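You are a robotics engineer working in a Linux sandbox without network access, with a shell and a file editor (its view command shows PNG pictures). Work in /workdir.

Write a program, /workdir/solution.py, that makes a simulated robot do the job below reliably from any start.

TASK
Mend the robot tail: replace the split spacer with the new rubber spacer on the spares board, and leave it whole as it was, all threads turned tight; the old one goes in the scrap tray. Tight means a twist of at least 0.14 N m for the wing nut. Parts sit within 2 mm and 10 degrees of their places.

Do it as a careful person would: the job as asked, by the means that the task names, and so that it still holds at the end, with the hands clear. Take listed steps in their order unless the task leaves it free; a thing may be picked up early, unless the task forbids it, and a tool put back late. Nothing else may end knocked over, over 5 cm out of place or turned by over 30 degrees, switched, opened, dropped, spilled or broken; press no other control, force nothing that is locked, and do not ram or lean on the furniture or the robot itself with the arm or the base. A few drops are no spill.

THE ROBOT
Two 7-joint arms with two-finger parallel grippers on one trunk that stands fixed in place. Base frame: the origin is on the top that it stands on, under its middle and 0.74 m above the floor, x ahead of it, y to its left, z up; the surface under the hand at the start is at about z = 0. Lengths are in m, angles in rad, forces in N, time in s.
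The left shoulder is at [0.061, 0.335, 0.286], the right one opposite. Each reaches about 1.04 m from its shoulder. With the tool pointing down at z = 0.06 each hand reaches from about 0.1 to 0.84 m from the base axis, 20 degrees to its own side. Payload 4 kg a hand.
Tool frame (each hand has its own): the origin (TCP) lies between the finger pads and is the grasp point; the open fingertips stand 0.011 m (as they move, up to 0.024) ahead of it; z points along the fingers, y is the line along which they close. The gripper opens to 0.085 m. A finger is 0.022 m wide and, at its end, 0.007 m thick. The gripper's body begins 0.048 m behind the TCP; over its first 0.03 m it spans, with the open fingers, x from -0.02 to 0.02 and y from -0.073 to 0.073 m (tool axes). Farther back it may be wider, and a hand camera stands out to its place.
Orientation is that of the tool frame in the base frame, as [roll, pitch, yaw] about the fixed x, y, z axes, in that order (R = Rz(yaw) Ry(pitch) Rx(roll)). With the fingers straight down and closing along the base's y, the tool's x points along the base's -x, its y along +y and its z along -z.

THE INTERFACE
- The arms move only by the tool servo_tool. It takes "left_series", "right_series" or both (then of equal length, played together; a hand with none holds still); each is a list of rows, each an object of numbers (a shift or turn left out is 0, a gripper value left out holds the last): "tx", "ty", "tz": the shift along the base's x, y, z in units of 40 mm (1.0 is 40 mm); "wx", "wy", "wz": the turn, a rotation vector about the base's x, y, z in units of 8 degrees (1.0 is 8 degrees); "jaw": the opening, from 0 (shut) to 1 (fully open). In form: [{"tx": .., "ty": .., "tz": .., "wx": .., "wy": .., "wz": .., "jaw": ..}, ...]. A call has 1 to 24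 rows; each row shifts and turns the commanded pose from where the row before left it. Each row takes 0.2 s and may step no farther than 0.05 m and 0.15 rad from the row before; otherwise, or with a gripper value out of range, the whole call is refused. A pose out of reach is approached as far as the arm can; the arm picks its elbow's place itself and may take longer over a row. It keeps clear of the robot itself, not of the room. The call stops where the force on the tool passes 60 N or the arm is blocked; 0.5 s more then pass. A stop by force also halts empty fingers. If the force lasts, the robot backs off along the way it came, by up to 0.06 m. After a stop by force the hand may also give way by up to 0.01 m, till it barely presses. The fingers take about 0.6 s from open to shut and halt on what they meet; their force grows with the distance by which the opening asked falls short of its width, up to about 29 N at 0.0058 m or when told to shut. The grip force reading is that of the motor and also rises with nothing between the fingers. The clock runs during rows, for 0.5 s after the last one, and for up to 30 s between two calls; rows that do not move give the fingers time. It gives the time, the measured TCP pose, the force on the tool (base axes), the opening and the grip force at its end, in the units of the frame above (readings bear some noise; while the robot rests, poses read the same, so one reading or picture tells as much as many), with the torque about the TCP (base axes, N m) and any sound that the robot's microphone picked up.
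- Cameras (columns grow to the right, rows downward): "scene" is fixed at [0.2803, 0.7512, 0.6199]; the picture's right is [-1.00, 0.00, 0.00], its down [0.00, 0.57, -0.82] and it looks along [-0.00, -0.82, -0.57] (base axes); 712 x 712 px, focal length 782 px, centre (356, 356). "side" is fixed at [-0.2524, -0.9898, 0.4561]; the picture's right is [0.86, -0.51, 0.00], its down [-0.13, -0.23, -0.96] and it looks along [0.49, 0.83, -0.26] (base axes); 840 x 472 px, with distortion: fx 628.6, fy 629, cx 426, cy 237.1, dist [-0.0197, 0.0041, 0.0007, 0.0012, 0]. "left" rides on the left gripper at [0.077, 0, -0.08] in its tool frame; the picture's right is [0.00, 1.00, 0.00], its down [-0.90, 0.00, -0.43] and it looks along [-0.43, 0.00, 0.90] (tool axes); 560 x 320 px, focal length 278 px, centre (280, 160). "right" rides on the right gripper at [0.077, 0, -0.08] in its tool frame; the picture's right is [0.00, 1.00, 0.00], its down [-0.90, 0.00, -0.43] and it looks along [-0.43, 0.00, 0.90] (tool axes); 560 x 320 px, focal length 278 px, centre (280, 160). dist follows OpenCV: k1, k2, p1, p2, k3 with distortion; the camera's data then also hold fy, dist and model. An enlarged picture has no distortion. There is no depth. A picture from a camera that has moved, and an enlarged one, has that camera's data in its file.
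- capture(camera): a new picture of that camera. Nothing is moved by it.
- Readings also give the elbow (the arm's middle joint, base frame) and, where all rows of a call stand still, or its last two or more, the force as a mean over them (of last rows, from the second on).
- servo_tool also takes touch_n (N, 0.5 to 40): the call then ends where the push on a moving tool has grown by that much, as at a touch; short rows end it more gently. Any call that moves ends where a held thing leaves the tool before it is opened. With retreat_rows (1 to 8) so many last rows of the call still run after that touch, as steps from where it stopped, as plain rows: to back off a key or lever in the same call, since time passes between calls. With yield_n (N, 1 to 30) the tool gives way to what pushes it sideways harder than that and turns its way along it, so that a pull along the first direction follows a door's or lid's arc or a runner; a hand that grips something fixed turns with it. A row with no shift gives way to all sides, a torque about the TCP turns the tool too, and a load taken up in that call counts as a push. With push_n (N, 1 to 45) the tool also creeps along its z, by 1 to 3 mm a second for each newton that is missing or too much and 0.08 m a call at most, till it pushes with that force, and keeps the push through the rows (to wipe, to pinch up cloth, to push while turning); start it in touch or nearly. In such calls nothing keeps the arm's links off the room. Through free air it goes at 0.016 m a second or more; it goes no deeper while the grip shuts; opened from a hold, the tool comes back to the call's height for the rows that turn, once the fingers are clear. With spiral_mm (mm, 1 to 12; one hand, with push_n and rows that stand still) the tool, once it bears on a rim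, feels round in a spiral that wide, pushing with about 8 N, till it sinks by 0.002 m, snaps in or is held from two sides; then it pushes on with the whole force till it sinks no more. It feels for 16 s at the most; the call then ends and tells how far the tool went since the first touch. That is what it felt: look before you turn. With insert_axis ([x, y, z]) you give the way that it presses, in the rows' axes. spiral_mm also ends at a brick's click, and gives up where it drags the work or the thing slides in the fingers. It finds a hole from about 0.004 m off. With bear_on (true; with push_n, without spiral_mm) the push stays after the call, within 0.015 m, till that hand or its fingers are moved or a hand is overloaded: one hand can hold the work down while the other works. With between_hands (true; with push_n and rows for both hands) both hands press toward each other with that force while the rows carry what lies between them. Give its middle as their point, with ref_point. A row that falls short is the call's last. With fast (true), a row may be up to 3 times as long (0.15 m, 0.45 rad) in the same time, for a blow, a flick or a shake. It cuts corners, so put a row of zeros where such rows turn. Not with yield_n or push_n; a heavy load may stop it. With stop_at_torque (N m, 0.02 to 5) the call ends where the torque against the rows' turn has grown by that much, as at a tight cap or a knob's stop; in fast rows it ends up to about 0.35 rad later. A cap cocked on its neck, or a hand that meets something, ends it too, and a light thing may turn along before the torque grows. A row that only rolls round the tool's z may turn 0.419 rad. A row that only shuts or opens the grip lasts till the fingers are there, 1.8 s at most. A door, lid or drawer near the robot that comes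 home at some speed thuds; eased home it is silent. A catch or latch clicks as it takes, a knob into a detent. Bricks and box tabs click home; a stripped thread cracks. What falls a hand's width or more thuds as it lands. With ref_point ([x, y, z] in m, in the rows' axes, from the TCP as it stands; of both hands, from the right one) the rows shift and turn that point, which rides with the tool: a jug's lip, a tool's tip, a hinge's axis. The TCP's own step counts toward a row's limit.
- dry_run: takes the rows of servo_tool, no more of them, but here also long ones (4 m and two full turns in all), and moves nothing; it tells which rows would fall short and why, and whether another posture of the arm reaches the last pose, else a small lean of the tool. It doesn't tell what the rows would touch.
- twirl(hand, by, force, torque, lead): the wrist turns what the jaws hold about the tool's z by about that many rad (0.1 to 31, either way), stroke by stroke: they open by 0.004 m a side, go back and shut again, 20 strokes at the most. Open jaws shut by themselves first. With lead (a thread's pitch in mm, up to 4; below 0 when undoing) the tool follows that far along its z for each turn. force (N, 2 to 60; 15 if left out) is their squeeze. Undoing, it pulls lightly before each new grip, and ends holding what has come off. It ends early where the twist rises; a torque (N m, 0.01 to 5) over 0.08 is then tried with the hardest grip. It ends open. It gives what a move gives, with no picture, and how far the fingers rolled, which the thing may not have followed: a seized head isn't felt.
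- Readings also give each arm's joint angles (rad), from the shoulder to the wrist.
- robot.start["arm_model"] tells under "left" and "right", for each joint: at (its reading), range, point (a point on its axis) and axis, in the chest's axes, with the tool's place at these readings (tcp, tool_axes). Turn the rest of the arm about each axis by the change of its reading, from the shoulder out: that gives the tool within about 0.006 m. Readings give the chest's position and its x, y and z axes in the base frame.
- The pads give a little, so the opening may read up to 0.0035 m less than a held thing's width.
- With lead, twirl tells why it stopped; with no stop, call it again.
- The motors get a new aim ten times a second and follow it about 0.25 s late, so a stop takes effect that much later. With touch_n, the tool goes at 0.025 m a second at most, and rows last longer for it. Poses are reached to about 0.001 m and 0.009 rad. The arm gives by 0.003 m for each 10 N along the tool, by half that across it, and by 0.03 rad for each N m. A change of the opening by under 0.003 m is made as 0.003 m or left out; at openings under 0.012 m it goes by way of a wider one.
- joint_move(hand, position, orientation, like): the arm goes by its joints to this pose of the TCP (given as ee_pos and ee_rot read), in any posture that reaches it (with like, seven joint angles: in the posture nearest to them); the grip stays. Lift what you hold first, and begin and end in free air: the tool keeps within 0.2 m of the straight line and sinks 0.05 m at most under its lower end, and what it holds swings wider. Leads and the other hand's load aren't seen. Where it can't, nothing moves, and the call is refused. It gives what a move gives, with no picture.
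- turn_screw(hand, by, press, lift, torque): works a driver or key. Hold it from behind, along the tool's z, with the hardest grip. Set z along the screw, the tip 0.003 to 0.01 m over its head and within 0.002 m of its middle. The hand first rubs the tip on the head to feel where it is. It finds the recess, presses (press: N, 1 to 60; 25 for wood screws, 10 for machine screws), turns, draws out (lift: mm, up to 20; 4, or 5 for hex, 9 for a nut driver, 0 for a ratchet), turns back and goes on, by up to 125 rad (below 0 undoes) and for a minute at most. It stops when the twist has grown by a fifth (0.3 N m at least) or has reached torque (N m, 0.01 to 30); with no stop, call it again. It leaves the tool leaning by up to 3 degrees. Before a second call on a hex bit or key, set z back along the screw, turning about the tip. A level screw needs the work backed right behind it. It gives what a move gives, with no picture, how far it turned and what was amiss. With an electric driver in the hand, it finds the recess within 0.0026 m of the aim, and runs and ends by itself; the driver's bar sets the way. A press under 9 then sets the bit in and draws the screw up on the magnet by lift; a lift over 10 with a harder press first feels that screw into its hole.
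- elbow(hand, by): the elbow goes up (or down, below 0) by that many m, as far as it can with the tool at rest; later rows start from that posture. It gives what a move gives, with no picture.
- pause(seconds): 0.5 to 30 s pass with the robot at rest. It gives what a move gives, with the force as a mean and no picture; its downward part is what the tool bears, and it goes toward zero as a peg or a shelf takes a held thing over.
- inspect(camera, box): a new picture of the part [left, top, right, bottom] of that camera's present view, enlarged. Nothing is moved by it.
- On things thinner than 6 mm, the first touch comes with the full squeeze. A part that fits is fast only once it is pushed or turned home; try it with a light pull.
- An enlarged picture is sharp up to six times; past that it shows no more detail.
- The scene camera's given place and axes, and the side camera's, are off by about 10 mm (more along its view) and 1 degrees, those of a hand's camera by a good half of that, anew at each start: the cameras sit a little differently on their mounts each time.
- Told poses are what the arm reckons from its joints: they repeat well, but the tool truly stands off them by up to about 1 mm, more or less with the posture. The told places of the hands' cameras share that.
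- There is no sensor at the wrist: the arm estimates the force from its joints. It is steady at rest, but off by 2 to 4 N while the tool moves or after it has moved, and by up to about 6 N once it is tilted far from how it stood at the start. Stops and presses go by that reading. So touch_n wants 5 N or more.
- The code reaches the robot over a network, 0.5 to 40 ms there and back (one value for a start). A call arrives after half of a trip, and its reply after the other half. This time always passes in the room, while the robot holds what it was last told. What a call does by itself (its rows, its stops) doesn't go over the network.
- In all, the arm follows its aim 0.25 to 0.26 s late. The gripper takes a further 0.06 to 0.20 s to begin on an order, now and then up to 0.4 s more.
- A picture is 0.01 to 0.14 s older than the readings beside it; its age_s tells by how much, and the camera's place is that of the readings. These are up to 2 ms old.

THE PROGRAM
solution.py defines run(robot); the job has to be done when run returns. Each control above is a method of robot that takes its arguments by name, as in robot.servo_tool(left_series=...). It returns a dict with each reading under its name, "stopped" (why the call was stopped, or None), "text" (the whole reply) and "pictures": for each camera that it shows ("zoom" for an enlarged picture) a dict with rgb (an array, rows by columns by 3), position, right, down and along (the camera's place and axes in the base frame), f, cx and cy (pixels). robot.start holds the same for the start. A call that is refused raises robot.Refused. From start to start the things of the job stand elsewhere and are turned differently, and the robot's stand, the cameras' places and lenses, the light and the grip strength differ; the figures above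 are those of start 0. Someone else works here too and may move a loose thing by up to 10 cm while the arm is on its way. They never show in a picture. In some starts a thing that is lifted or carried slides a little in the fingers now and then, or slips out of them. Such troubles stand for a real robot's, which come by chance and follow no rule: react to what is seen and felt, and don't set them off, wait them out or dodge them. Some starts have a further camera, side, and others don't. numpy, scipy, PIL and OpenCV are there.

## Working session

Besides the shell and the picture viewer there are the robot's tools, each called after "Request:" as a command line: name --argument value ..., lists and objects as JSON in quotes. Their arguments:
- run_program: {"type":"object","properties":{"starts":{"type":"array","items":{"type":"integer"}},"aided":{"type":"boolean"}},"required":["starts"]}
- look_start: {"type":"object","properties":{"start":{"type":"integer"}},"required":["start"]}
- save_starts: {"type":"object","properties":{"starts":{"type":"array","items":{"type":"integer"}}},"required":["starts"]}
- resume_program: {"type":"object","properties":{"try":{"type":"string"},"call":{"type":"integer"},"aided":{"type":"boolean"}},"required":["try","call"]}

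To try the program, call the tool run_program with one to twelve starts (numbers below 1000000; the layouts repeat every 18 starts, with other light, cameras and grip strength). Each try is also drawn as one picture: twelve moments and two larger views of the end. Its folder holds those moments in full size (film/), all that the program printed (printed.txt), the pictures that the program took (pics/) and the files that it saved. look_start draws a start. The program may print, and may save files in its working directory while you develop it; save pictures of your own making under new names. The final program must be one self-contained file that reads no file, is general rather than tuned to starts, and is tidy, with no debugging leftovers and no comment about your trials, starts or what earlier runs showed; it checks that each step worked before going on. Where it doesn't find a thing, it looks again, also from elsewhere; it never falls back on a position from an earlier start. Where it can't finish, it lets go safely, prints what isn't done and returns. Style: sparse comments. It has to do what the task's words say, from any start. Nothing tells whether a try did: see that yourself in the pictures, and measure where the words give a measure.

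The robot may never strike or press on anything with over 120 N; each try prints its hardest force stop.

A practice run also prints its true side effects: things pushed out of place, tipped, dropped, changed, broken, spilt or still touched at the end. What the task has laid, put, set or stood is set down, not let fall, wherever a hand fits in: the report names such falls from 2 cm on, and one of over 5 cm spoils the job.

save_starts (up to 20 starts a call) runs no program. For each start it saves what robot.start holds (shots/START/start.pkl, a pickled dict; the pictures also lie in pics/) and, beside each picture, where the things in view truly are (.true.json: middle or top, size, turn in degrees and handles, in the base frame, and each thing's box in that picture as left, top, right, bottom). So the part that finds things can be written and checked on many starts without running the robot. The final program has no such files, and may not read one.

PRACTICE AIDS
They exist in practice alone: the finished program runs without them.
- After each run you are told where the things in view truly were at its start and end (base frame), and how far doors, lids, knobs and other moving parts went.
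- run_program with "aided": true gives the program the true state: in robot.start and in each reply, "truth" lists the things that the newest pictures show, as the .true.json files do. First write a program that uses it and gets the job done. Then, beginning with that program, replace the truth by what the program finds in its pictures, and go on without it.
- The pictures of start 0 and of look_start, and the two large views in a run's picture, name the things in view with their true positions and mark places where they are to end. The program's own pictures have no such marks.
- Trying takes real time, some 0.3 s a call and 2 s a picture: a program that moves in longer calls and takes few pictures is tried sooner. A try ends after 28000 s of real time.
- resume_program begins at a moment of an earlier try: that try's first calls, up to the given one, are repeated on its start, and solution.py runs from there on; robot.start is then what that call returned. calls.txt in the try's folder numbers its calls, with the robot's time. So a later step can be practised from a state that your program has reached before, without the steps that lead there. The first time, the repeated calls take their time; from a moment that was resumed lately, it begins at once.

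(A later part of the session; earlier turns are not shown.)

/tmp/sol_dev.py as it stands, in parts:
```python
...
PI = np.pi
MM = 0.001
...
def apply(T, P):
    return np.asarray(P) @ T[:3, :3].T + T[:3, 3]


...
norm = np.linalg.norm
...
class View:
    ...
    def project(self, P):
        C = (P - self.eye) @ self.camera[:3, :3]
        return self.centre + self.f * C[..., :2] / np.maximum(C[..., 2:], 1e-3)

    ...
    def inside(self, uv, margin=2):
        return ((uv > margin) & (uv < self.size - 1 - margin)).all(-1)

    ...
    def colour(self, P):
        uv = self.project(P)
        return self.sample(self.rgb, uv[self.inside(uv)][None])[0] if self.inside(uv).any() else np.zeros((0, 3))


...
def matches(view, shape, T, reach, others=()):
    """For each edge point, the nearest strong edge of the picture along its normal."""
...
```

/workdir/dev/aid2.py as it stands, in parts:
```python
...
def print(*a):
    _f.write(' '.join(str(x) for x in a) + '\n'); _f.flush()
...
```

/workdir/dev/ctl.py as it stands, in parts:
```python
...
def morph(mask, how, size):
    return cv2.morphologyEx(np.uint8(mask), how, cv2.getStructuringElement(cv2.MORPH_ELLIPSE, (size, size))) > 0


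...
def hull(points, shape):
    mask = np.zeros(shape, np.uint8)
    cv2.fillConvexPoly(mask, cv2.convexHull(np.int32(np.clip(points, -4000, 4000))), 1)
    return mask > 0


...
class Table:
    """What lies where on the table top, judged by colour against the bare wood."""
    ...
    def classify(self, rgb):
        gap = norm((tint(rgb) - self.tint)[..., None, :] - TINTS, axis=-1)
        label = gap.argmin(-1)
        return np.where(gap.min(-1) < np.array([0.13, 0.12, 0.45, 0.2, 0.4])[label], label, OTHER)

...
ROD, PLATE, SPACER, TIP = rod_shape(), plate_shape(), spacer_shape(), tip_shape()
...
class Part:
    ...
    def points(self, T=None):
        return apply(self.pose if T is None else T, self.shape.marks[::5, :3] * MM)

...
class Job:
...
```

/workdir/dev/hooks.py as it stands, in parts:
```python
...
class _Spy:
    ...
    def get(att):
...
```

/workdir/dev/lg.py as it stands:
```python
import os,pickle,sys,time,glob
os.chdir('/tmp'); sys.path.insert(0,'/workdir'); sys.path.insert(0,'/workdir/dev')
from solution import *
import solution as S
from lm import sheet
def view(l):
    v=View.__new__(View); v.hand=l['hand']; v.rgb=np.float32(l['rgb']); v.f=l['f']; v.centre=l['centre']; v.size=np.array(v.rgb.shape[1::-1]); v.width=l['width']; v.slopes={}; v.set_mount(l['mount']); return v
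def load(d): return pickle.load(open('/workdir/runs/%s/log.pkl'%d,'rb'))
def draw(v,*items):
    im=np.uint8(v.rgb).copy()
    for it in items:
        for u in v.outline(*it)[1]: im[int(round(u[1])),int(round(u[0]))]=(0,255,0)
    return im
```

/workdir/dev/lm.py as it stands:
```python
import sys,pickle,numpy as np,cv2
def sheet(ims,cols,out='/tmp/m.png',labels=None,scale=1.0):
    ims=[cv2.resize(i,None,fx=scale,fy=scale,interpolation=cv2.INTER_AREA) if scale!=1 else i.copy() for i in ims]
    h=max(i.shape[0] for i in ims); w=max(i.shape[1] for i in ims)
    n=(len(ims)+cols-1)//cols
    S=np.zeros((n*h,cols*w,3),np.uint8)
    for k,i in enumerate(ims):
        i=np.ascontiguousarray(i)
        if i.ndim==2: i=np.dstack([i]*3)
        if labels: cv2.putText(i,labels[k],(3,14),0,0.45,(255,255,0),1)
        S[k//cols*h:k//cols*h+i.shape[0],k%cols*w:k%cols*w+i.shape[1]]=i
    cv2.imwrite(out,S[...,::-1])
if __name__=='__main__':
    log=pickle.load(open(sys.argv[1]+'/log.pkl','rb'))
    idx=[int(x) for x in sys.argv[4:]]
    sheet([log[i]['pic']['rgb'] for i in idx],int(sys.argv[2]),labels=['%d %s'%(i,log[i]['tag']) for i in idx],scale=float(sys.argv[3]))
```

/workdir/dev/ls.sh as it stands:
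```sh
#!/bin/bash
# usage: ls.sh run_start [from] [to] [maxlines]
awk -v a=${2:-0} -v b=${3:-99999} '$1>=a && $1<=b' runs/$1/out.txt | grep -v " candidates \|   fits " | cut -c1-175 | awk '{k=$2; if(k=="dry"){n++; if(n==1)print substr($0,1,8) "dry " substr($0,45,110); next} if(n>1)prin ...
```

View /tmp/m.png

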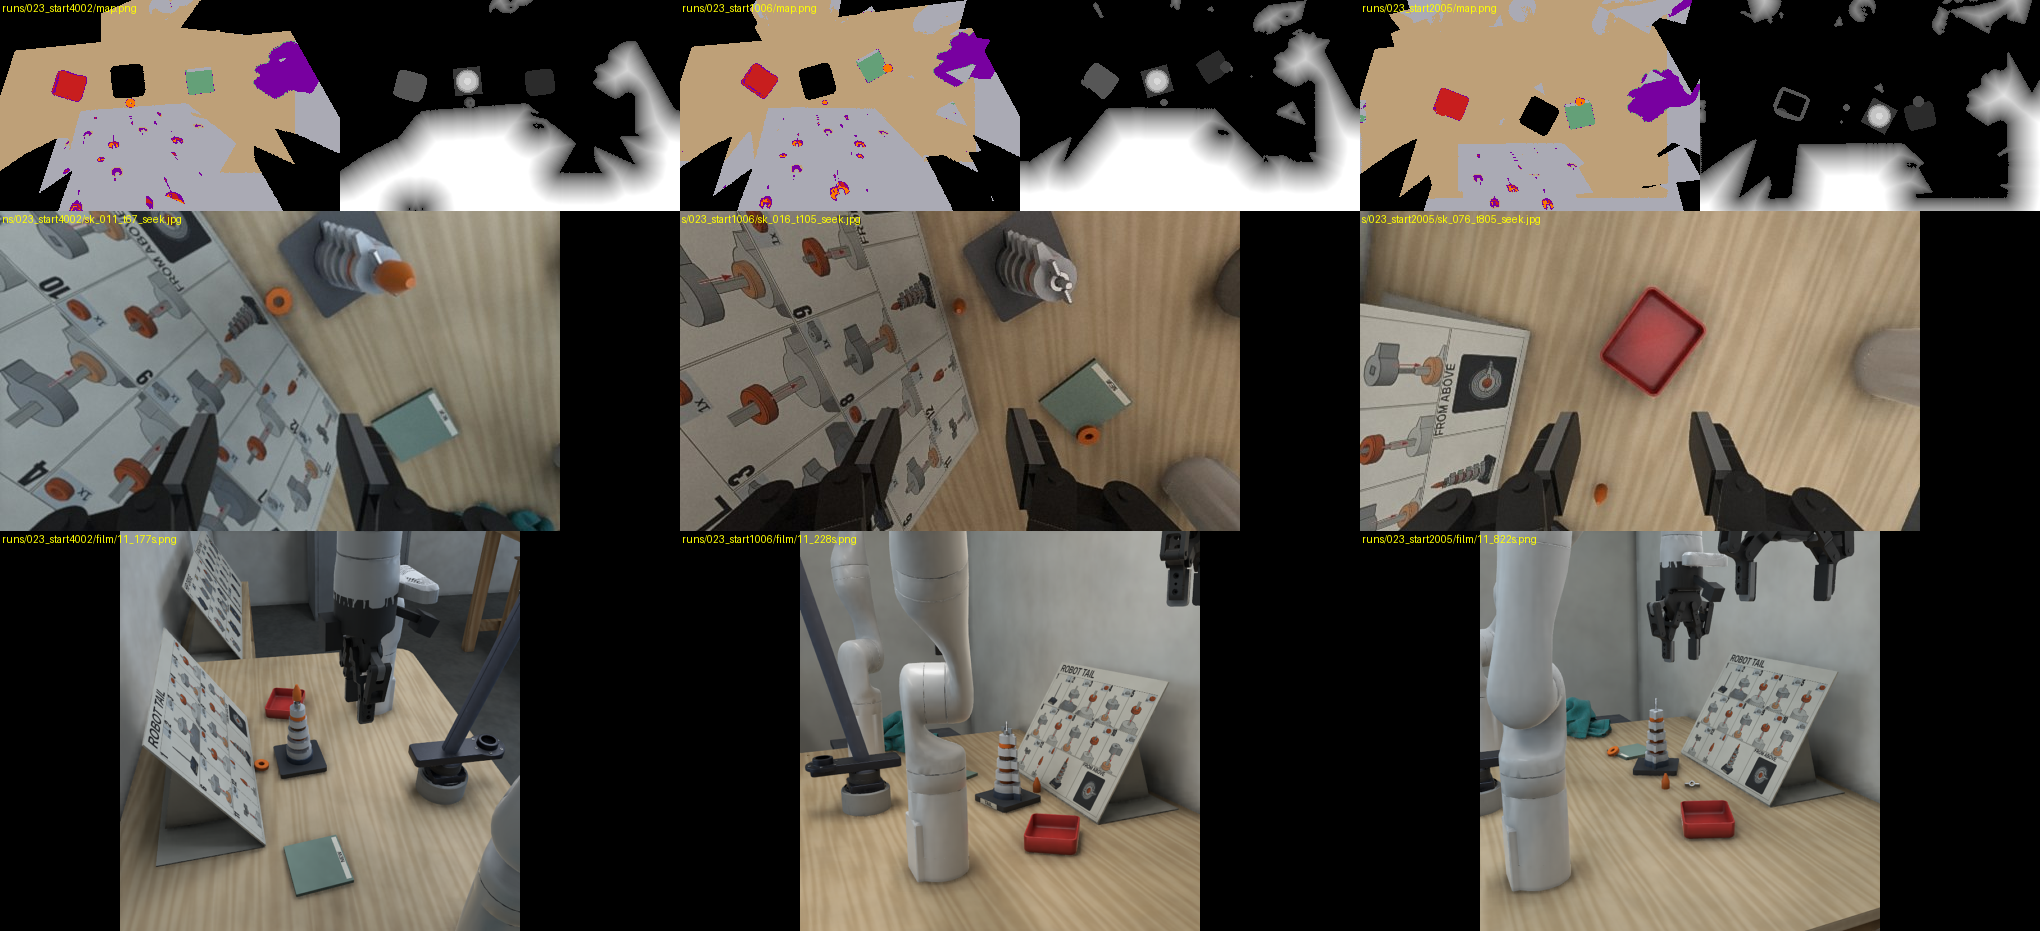

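```bash
cd /workdir && dev/ls.sh 023_start2007 425 790 60; echo; dev/ls.sh 023_start3003 485 560 14; echo; dev/ls.sh 023_start3001 415 700 50
```

```text
  427 === DROP wing nut r 0.05 pitch 1.2 [([-0.002, 0.135, 0.007], 90)]
  437 fit wing nut True 0.4093 0 [0.4074,0.1301,0.0074] [-55.8961,-12.5135] -77.85 err [-0.5,2.5,0.2] yaw 103.0 tilt 90
  437 === bring wing nut lay_aside
  444 fit wing nut True 0.5873 0 [0.4075,0.129,0.0069] [-55.9485,-12.3303] -77.36 err [-0.5,1.5,0.0] yaw 103.0 tilt 90
  453 gripped wing nut 0.0196 43.5 [-0.0029,-0.0022,-0.0064] [-5.1,0.6,13.8]
  453 MISHAP Mishap('the fingers missed the wing nut') 
  471 fit wing nut True 0.5538 0 [0.4141,0.1309,0.0078] [-48.307,-30.8044] -57.24 err [0.2,0.1,0.9] yaw 120.0 tilt 90
  481 fit wing nut True 0.3857 0 [0.4128,0.1303,0.0084] [-49.0268,-29.6467] -58.61 err [-1.3,-0.4,1.5] yaw 120.0 tilt 90
  490 gripped wing nut 0 32.6 [0.0003,0.0005,-0.0005] [-0.9,0.5,-1.4]
  490 MISHAP Mishap('the fingers missed the wing nut') 
  506 fit wing nut True 0.4812 0 [0.4593,0.1018,0.0081] [15.6381,55.0593] 165.3 err [0.2,0.7,1.4] yaw -19.0 tilt 90
  523 fetched wing nut 0.0148
  547 fit wing nut False 0.3456 0 [0.323,-0.1072,0.0069] [51.1652,-25.6502] 63.39 err [5.3,-1.4,0.3] yaw 66.0 tilt 90
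  550 fit wing nut False 0.3167 0 [0.3144,-0.214,0.0112] [-57.2526,1.6083] -91.82 err [-16.7,-104.8,4.0] yaw 66.0 tilt 90
  553 fit wing nut False 0.2606 0 [0.3242,-0.1989,0.0119] [-2.1283,56.831] -179.3 err [-0.1,-82.8,4.0] yaw 66.0 tilt 90
  556 fit wing nut False 0.3024 0 [0.3478,-0.2005,0.0122] [-3.5673,56.3164] -178.8 err [23.4,-84.5,4.0] yaw 66.0 tilt 90
  567 fit wing nut True 0.3813 0 [0.3266,0.2117,0.0073] [57.2243,-0.3954] 90.31 err [9.6,320.6,-0.0] yaw 66.0 tilt 90
  567 MISHAP NoRoom('no clear pose is in reach') 
  584 fit wing nut True 0.4081 0 [0.3265,0.215,0.0074] [57.2112,-0.458] 90.34 err [9.6,324.0,-0.0] yaw 66.0 tilt 90
  600 MISHAP Mishap('something is under the fingers') 
  614 fit wing nut False 0.2414 0.7767 [0.3577,0.2419,0.0194] [-20.9806,-38.2031] -31.16 err [31.1,346.2,7.8] yaw 66.0 tilt 90
  617 fit wing nut False 0.2642 0 [0.362,0.2899,0.015] [1.516,57.2751] 178.5 err [38.2,406.0,7.9] yaw 66.0 tilt 90
  621 fit wing nut False 0.2783 0 [0.3292,0.4434,0.0105] [-33.094,-32.137] -45.83 err [1.1,548.4,-0.7] yaw 66.0 tilt 90
  626 fit wing nut True 0.4165 0 [0.2749,0.4937,0.0076] [5.5923,56.814] 173.2 err [-48.4,609.7,-0.0] yaw 66.0 tilt 90
  626 MISHAP NoRoom('no clear pose is in reach') 
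  642 fit wing nut False 0.2767 0 [0.3519,0.2832,0.0152] [1.6629,57.2391] 178.4 err [28.1,399.3,8.0] yaw 66.0 tilt 90
  645 fit wing nut True 0.4563 0 [0.3602,0.1887,0.0028] [0.0206,57.185] 179.4 err [36.2,304.8,-4.7] yaw 66.0 tilt 90
  662 fetched wing nut 0
  662 MISHAP Mishap('the fingers missed the wing nut') 
  677 fit wing nut False 0.1921 0.0946 [0.3658,0.2081,0.0149] [-56.1652,-11.2784] -78.94 err [34.8,315.7,8.1] yaw 66.0 tilt 90
  680 fit wing nut True 0.4106 0 [0.3422,0.2744,0.0076] [56.8263,5.4394] 94.36 err [25.2,384.1,-0.0] yaw 66.0 tilt 90
  699 fetched wing nut 0
  699 MISHAP Mishap('the fingers missed the wing nut') 
  714 fit wing nut False 0.2015 0 [0.3551,0.2823,0.007] [0.7634,57.2906] 179.3 err [31.2,398.4,-0.0] yaw 66.0 tilt 90
  717 fit wing nut False 0.2817 0.2288 [0.3879,0.2166,0.0149] [-43.75,36.9892] -130.1 err [58.5,330.2,8.0] yaw 66.0 tilt 90
  720 fit wing nut False 0.2728 0.2427 [0.3824,0.2113,0.0156] [-32.4011,47.0345] -146.6 err [54.4,326.1,8.0] yaw 66.0 tilt 90
  724 fit wing nut False 0.2299 0 [0.329,0.4437,0.0106] [-33.1899,-30.6235] -46.73 err [0.9,548.9,-0.8] yaw 66.0 tilt 90
  728 fit wing nut False 0.3132 0 [0.2894,0.4769,0.0082] [14.14,54.6477] 165.5 err [-32.9,592.6,-0.0] yaw 66.0 tilt 90
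  731 fit wing nut False 0.1918 0 [0.2497,0.5216,0.0106] [-31.6278,-31.4512] -44.4 err [-78.2,626.7,-0.8] yaw 66.0 tilt 90
  743 fit wing nut False 0.36 0 [0.3725,0.2829,0.0149] [-2.585,57.0963] -176.3 err [48.2,398.9,8.4] yaw 66.0 tilt 90
  746 fit wing nut False 0.2086 0 [0.3723,0.1834,0.0158] [-6.3175,56.684] -172 err [47.5,299.4,8.1] yaw 66.0 tilt 90
  754 fit wing nut True 0.3906 0 [0.3402,-0.2017,0.011] [-1.417,57.2745] -178.6 err [16.1,-85.6,4.0] yaw 66.0 tilt 90
  759 tray [0.3433,-0.2486] [0.1105,0.0923] 85.95
  773 fetched wing nut 0.0028
  773 MISHAP Mishap('the fingers missed the wing nut') 
  779 GIVE UP Mishap('the fingers missed the wing nut')
  783 END

  486 === DROP top segment r 0.012 pitch 0 [([-0.25, -0.114, 0.008], 0)]
  491 stand 0.5978 [-0.0004,0.0001] -148.5
  491 fit top segment False 0.2769 0.4723 [0.4181,-0.102,0.1305] [-1.6228,-1.2835] 123.2 err [2.4,9.2,24.5] yaw -148.0 tilt 0
  500 fit top segment True 0.7051 0 [0.4559,-0.2361,0.0162] [-31.0256,-48.1677] -32.63 err [44.3,-139.9,-23.0] yaw -148.0 tilt 0
  500 === bring top segment lay_aside
  517 fetched top segment 0
  517 MISHAP Mishap('the fingers missed the top segment') 
  522   dry  1 (row 1: joint 4 at its end (1 is at the shoulder); short by 0.034 m and 0.0 rad; another posture of the arm
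   ... 42 dry
  534 fit top segment True 0.6761 0 [0.4494,-0.2696,0.0201] [30.9851,48.1941] 147.4 err [37.0,-153.8,-19.1] yaw -148.0 tilt 0
  539 tray [0.4211,-0.2978] [0.1115,0.0922] 57.38
  554 fetched top segment 0.0027
  554 MISHAP Mishap('the fingers missed the top segment') 

  416 === DROP top segment r 0.025 pitch 1.2 [([-0.047, 0.044, 0.017], 90)]
  425 fit top segment True 0.5448 0 [0.2068,-0.0074,0.0162] [14.991,-55.2985] 15.28 err [-0.1,0.5,-2.7] yaw 15.0 tilt 90
  425 === bring top segment lay_aside
  443 fetched top segment 0.0161
  465 fit top segment True 0.727 0 [0.1457,-0.1034,0.0161] [28.8753,-49.4873] 30.33 err [-0.1,-0.3,0.5] yaw 30.0 tilt 90
  489 fit top segment True 0.8616 0 [0.1606,-0.1268,0.0004] [-0.0622,-0.2153] 50.9 err [-0.3,0.3,0.4] yaw 51.0 tilt 0
  494 fit top segment True 0.8545 0 [0.1606,-0.1268,0.0004] [-0.013,-0.2422] 50.97 err [-0.3,0.2,0.4] yaw 51.0 tilt 0
  501 gripped top segment 0.0315 27.2 [0.0008,-0.0,-0.0005] [-0.8,-1.3,0.0]
  511 fit top segment True 0.7358 0 [0.1955,0.0593,0.0532] [2.5653,3.963] 60.08 err [-0.9,-0.5,0.6] yaw 60.0 tilt 5
  511 hold top segment [0.0007,-0.0001,-0.0031] [0.3724,5.0125,0.1135]
  515 set down top segment 0.0004 [-0.1,0.4,1.2]
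  517 fit top segment True 0.8714 0 [0.1962,0.0602,0.0002] [0.0517,-0.056] 60.13 err [-0.5,-0.1,0.2] yaw 60.0 tilt 0
  517 === RECOVERED
  520 fit top segment True 0.8443 0 [0.1961,0.0603,0.0003] [0.0396,-0.1267] 60.15 err [-0.6,-0.1,0.3] yaw 60.0 tilt 0
  527 gripped top segment 0.0315 27 [-0.0002,0.0001,-0.0001] [0.5,-0.2,1.1]
  539 === DROP top segment r 0.012 pitch 0 [([0.109, 0.203, 0.018], 90)]
  541 stand 0.8011 [-0.0,-0.0005] -124.6
  541 fit top segment False 0.3129 0.5285 [0.2629,-0.0593,0.1325] [-0.1278,1.4676] 146 err [-1.5,8.6,26.4] yaw -124.0 tilt 0
  548 fit top segment False 0.1422 0 [0.2139,-0.1517,0.0162] [-13.7149,-55.6272] -13.55 err [-41.4,-97.8,-22.9] yaw -124.0 tilt 0
  552 fit top segment True 0.504 0 [0.1761,-0.1807,0.02] [-55.223,15.2621] -105.7 err [-92.2,-121.1,-19.0] yaw -124.0 tilt 0
  552 === bring top segment lay_aside
  557 tray [0.211,-0.2247] [0.1114,0.0914] 74.85
  572 fetched top segment 0.0032
  592 fit top segment True 0.7393 0 [0.1486,-0.117,0.02] [-55.1833,15.3206] -106.4 err [-119.8,-57.4,-18.8] yaw -124.0 tilt 0
  592 MISHAP NoRoom('no clear pose is in reach') 
  609 fit top segment True 0.578 0 [0.1463,-0.1247,0.0201] [-55.2051,15.317] -105.9 err [-121.9,-65.1,-18.9] yaw -124.0 tilt 0
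  613 tray [0.1691,-0.1525] [0.1115,0.091] 74.34
  626 fetched top segment 0.0028
  626 MISHAP Mishap('the fingers missed the top segment') 
  639 fit top segment False 0.2105 0 [0.1587,-0.1095,0.0227] [-54.2981,17.6874] -105 err [-109.3,-49.3,-17.5] yaw -124.0 tilt 0
  645 fit top segment False 0.3226 0 [0.1937,0.2126,0.0168] [-49.6485,-28.5939] -60.35 err [-181.5,58.8,-4.5] yaw -3.0 tilt 90
  652 fit top segment False 0.4431 0 [0.5612,-0.1489,0.0196] [-57.1185,-0.9189] -85.92 err [294.6,-91.3,-20.8] yaw -124.0 tilt 0
  660 fit top segment True 0.5948 0 [0.1937,0.2108,0.0238] [-50.7602,-24.3767] -69.85 err [-182.4,57.0,4.3] yaw -3.0 tilt 90
  675 fetched top segment 0
  675 MISHAP Mishap('the fingers missed the top segment') 
  688 fit top segment False 0.3199 0 [0.1962,0.2147,0.0243] [-50.0263,-27.9218] -60.42 err [-179.0,60.9,3.0] yaw -3.0 tilt 90
  692 fit top segment False 0.4185 0 [0.4167,0.2008,0.0201] [57.2855,0.163] 89.24 err [53.7,60.7,-2.0] yaw -3.0 tilt 90
```

```bash
cd /workdir && cat > dev/t15.py <<'E'
from lg import *
import re
class R:
    start=pickle.load(open('/workdir/shots/0/start.pkl','rb')); Refused=KeyError
j=Job(R); P={p.name:p for p in j.parts}
def filling(sh):
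    g=np.stack(np.meshgrid(*[np.arange(-33,35,2.0)+0.3]*3),-1).reshape(-1,3)
    return g[sh.solid(g)]*MM
F={n:filling(p.shape) for n,p in P.items()}
names = {'tip': 'tail tip', 'wing nut': 'wing nut', 'split spacer': 'split spacer'}
rows=[]
for d in sorted(glob.glob('/workdir/runs/02[023]_*')):
    L=pickle.load(open(d+'/log.pkl','rb'))
    tab=Table([view(l) for l in L if l['tag']=='seek'][:1])
    for i,l in enumerate(L):
        if l['tag'] not in P: continue
        p=P[l['tag']]; T=l['items'][0]; v=view(l)
        c=apply(T,p.shape.middle+(X*0.0065 if p.period==2*PI else 0))
        if c[2]>0.04: continue
        name=names.get(p.name,'tail segment' if p.period else 'rubber spacer')
        ts=[t for t in l['truth'] or [] if t['name']==name and 'centre' in t]
        err=min([norm(c-t['centre']) for t in ts]+[1]); tt=min(ts,key=lambda t:norm(c-t['centre']))['tilt'] if ts else -1
        _,_,_,w,off=matches(v,p.shape,T,2.5,[(PLATE,l['stand'])]); sc=float((w*np.exp(-(off/1.2)**2)).mean()) if len(off)>20 else 0
        uv=v.project(apply(T,F[p.name])); ok=v.inside(uv)
        if ok.sum()<5: continue
        rgb=v.colour(apply(T,F[p.name])); lab=tab.classify(rgb)
        H=hull(v.project(p.points(T)),v.rgb.shape[:2]); r=int(0.004*v.f/norm(c-v.eye))
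        o=morph(H,cv2.MORPH_DILATE,4*r+1)&~morph(H,cv2.MORPH_DILATE,2*r+1); lo=tab.classify(v.rgb[o][::5])
        rows.append(dict(d=d[-9:],i=i,t=l['t'],name=p.name,err=err,sc=sc,tilt=np.degrees(np.arccos(np.clip(T[2,2],-1,1))),tt=tt,ins=np.bincount(lab,minlength=6)/len(lab),out=np.bincount(lo,minlength=6)/max(1,len(lo)),
            tint=np.median(tint(rgb)-tab.tint,0),light=np.median(rgb.mean(1))/tab.light))
pickle.dump(rows,open('/tmp/rows.pkl','wb'))
E
cd dev && OMP_NUM_THREADS=1 python3 t15.py && cat > t16.py <<'E'
import pickle,numpy as np
np.set_printoptions(precision=2,suppress=True,linewidth=170)
R=pickle.load(open('/tmp/rows.pkl','rb'))
for grp in (['wing nut'],['top segment','second segment'],['split spacer'],['tip'],['top spacer','new spacer']):
    T=[r for r in R if r['name'] in grp and r['err']<0.007 and r['sc']>0.25]; Fa=[r for r in R if r['name'] in grp and r['err']>0.02 and r['sc']>0.28]
    print(grp,len(T),len(Fa),'  classes: wood board tray grey orange other')
    for q in (0,5,50,95,100): print('  T',q,'sc %.2f'%np.percentile([r['sc'] for r in T],q),'in',np.percentile([r['ins'] for r in T],q,axis=0),'out',np.percentile([r['out'] for r in T],q,axis=0),np.percentile([[*r['tint'],r['light']] for r in T],q,axis=0))
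    for r in sorted(Fa,key=lambda r:-r['ins'][3 if grp[0] in ('wing nut','top segment') else 4])[:14]: print('  F',r['d'],int(r['t']),'sc %.2f'%r['sc'],int(r['tilt']),r['ins'],r['out'],r['tint'],'%.2f'%r['light'])
E
python3 t16.py
```

```text
['wing nut'] 194 38   classes: wood board tray grey orange other
  T 0 sc 0.29 in [0.   0.   0.   0.27 0.   0.  ] out [0.77 0.   0.   0.   0.   0.  ] [-0.21 -0.29  0.46]
  T 5 sc 0.36 in [0.02 0.   0.   0.49 0.   0.  ] out [0.99 0.   0.   0.   0.   0.  ] [-0.16 -0.25  0.57]
  T 50 sc 0.50 in [0.21 0.   0.   0.78 0.   0.  ] out [1. 0. 0. 0. 0. 0.] [-0.12 -0.2   0.77]
  T 95 sc 0.69 in [0.49 0.   0.   0.98 0.   0.03] out [1. 0. 0. 0. 0. 0.] [-0.04 -0.12  1.07]
  T 100 sc 0.77 in [0.7  0.   0.   1.   0.   0.49] out [1.   0.01 0.   0.23 0.14 0.01] [ 0.05 -0.01  1.51]
  F start2006 912 sc 0.32 88 [0. 0. 0. 1. 0. 0.] [0. 0. 0. 1. 0. 0.] [-0.16 -0.33] 0.47
  F start2006 449 sc 0.42 1 [0.26 0.   0.   0.74 0.   0.  ] [1. 0. 0. 0. 0. 0.] [-0.12 -0.2 ] 0.88
  F start2004 1051 sc 0.54 101 [0.32 0.   0.   0.68 0.   0.  ] [0.52 0.   0.   0.48 0.   0.  ] [-0.14 -0.3 ] 0.33
  F start2006 1057 sc 0.43 91 [0.32 0.   0.   0.68 0.   0.  ] [0.48 0.   0.   0.52 0.   0.  ] [-0.1  -0.16] 1.19
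  F start2006 735 sc 0.38 86 [0.16 0.19 0.   0.65 0.   0.  ] [0.41 0.34 0.   0.12 0.13 0.01] [-0.1  -0.14] 0.84
  F start2006 456 sc 0.47 0 [0.39 0.   0.   0.61 0.   0.  ] [1. 0. 0. 0. 0. 0.] [-0.11 -0.18] 0.77
  F start2006 752 sc 0.29 91 [0.22 0.21 0.   0.56 0.   0.  ] [0.42 0.31 0.   0.12 0.14 0.01] [-0.1  -0.13] 0.73
  F start2005 317 sc 0.28 85 [0.18 0.13 0.   0.45 0.21 0.04] [0.25 0.42 0.   0.08 0.24 0.01] [-0.08 -0.12] 0.57
  F start2005 641 sc 0.30 89 [0.22 0.14 0.   0.39 0.22 0.02] [0.25 0.42 0.   0.08 0.24 0.01] [-0.08 -0.11] 0.60
  F start2006 755 sc 0.33 91 [0.01 0.01 0.   0.36 0.6  0.02] [0.51 0.15 0.   0.14 0.19 0.01] [0.53 0.58] 0.76
  F start2005 703 sc 0.44 90 [0.75 0.   0.   0.25 0.   0.  ] [0.99 0.   0.   0.01 0.   0.  ] [-0.03 -0.07] 0.89
  F start2007 680 sc 0.41 94 [0.5  0.26 0.   0.24 0.   0.  ] [0.6  0.31 0.   0.08 0.   0.  ] [-0.03 -0.02] 0.79
  F start2006 765 sc 0.33 90 [0.3  0.42 0.02 0.21 0.   0.05] [0.16 0.32 0.   0.51 0.   0.01] [-0.14 -0.16] 0.49
  F start2006 778 sc 0.28 80 [0.52 0.42 0.   0.04 0.   0.01] [0.6  0.04 0.   0.36 0.   0.  ] [-0.08 -0.09] 0.55
['top segment', 'second segment'] 103 14   classes: wood board tray grey orange other
  T 0 sc 0.52 in [0.   0.   0.   0.93 0.   0.  ] out [0.69 0.   0.   0.   0.   0.  ] [-0.19 -0.3   0.88]
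  T 5 sc 0.71 in [0.   0.   0.   0.98 0.   0.  ] out [0.89 0.   0.   0.   0.   0.  ] [-0.18 -0.28  0.92]
  T 50 sc 0.82 in [0. 0. 0. 1. 0. 0.] out [1. 0. 0. 0. 0. 0.] [-0.16 -0.25  1.04]
  T 95 sc 0.89 in [0.02 0.   0.   1.   0.   0.01] out [1.   0.   0.   0.   0.   0.01] [-0.15 -0.23  1.22]
  T 100 sc 0.91 in [0.04 0.   0.01 1.   0.   0.05] out [1.   0.   0.11 0.31 0.   0.11] [-0.14 -0.22  1.35]
  F start3001 651 sc 0.44 94 [0. 0. 0. 1. 0. 0.] [0. 0. 0. 1. 0. 0.] [-0.15 -0.22] 1.10
  F start3001 804 sc 0.53 86 [0. 0. 0. 1. 0. 0.] [0. 0. 0. 1. 0. 0.] [-0.17 -0.23] 1.02
  F start3001 692 sc 0.36 88 [0. 0. 0. 1. 0. 0.] [0.12 0.   0.   0.76 0.   0.12] [-0.15 -0.21] 1.18
  F start3001 645 sc 0.28 89 [0.01 0.42 0.   0.56 0.   0.01] [0.5  0.39 0.   0.04 0.05 0.01] [-0.12 -0.17] 1.33
  F start3001 701 sc 0.30 89 [0.   0.47 0.   0.53 0.   0.  ] [0.54 0.34 0.   0.02 0.1  0.01] [-0.14 -0.16] 1.09
  F start3001 857 sc 0.28 91 [0.   0.48 0.   0.52 0.   0.  ] [0.55 0.34 0.   0.03 0.06 0.01] [-0.16 -0.17] 1.02
  F start3001 660 sc 0.59 79 [0.38 0.12 0.   0.49 0.   0.  ] [0.55 0.35 0.   0.01 0.08 0.01] [-0.11 -0.16] 0.99
  F start3001 608 sc 0.43 89 [0. 0. 1. 0. 0. 0.] [0.44 0.   0.56 0.   0.   0.  ] [ 0.68 -0.18] 0.48
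  F start3001 770 sc 0.30 90 [0.   0.   0.86 0.   0.   0.14] [0.46 0.   0.51 0.   0.   0.03] [ 0.74 -0.17] 0.31
  F start3001 843 sc 0.30 92 [0.82 0.   0.17 0.   0.   0.01] [0.57 0.   0.37 0.   0.   0.06] [ 0.02 -0.04] 0.83
  F start3001 875 sc 0.29 90 [0. 0. 1. 0. 0. 0.] [0.42 0.   0.54 0.   0.   0.04] [ 0.69 -0.23] 0.66
  F start3001 909 sc 0.48 88 [0.75 0.   0.25 0.   0.   0.  ] [0.55 0.   0.43 0.   0.   0.01] [ 0.03 -0.04] 0.78
  F start3001 942 sc 0.34 92 [1. 0. 0. 0. 0. 0.] [0.56 0.   0.43 0.   0.   0.01] [ 0.02 -0.05] 0.71
  F start3003 499 sc 0.70 90 [1. 0. 0. 0. 0. 0.] [0.6  0.   0.4  0.   0.   0.01] [ 0.01 -0.03] 0.45
['split spacer'] 16 0   classes: wood board tray grey orange other
  T 0 sc 0.76 in [0.  0.  0.  0.  0.  0.8] out [0. 0. 0. 0. 0. 0.] [0.15 0.   0.36]
  T 5 sc 0.77 in [0.   0.   0.   0.   0.   0.82] out [0. 0. 0. 0. 0. 0.] [0.16 0.01 0.38]
  T 50 sc 0.82 in [0.   0.   0.07 0.   0.   0.9 ] out [0. 0. 1. 0. 0. 0.] [0.18 0.06 0.5 ]
  T 95 sc 0.85 in [0.03 0.   0.17 0.   0.   0.99] out [0.83 0.   1.   0.16 0.   0.01] [0.2  0.08 0.59]
  T 100 sc 0.85 in [0.05 0.   0.18 0.   0.01 0.99] out [0.84 0.   1.   0.18 0.   0.01] [0.2  0.09 0.59]
['tip'] 121 0   classes: wood board tray grey orange other
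  T 0 sc 0.51 in [0.   0.   0.   0.   0.63 0.  ] out [0.69 0.   0.   0.   0.   0.  ] [0.46 0.3  0.36]
  T 5 sc 0.59 in [0.   0.   0.   0.   0.84 0.  ] out [0.7 0.  0.  0.  0.  0. ] [0.47 0.38 0.41]
  T 50 sc 0.79 in [0.   0.   0.   0.   0.97 0.03] out [1. 0. 0. 0. 0. 0.] [0.52 0.56 0.5 ]
  T 95 sc 0.86 in [0.01 0.   0.   0.   1.   0.15] out [1.   0.   0.   0.29 0.   0.01] [0.57 0.68 0.7 ]
  T 100 sc 0.88 in [0.01 0.   0.01 0.   1.   0.37] out [1.   0.   0.   0.3  0.   0.01] [0.58 0.71 0.77]
['top spacer', 'new spacer'] 100 2   classes: wood board tray grey orange other
  T 0 sc 0.47 in [0.   0.   0.   0.   0.99 0.  ] out [0. 0. 0. 0. 0. 0.] [0.5  0.45 0.51]
  T 5 sc 0.68 in [0.   0.   0.   0.   0.99 0.  ] out [0.21 0.   0.   0.   0.   0.  ] [0.51 0.5  0.54]
  T 50 sc 0.77 in [0. 0. 0. 0. 1. 0.] out [0.75 0.   0.   0.   0.   0.  ] [0.53 0.57 0.65]
  T 95 sc 0.83 in [0.   0.   0.   0.   1.   0.01] out [1.   0.69 0.   0.23 0.   0.01] [0.55 0.64 0.85]
  T 100 sc 0.85 in [0.   0.   0.   0.   1.   0.01] out [1.   1.   0.   0.67 0.   0.02] [0.57 0.64 0.93]
  F start4001 371 sc 0.43 84 [1. 0. 0. 0. 0. 0.] [0.59 0.   0.   0.41 0.   0.  ] [ 0.   -0.01] 0.63
  F start4001 491 sc 0.29 1 [0.12 0.   0.   0.88 0.   0.  ] [0.55 0.   0.   0.45 0.   0.01] [-0.15 -0.25] 0.35
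```

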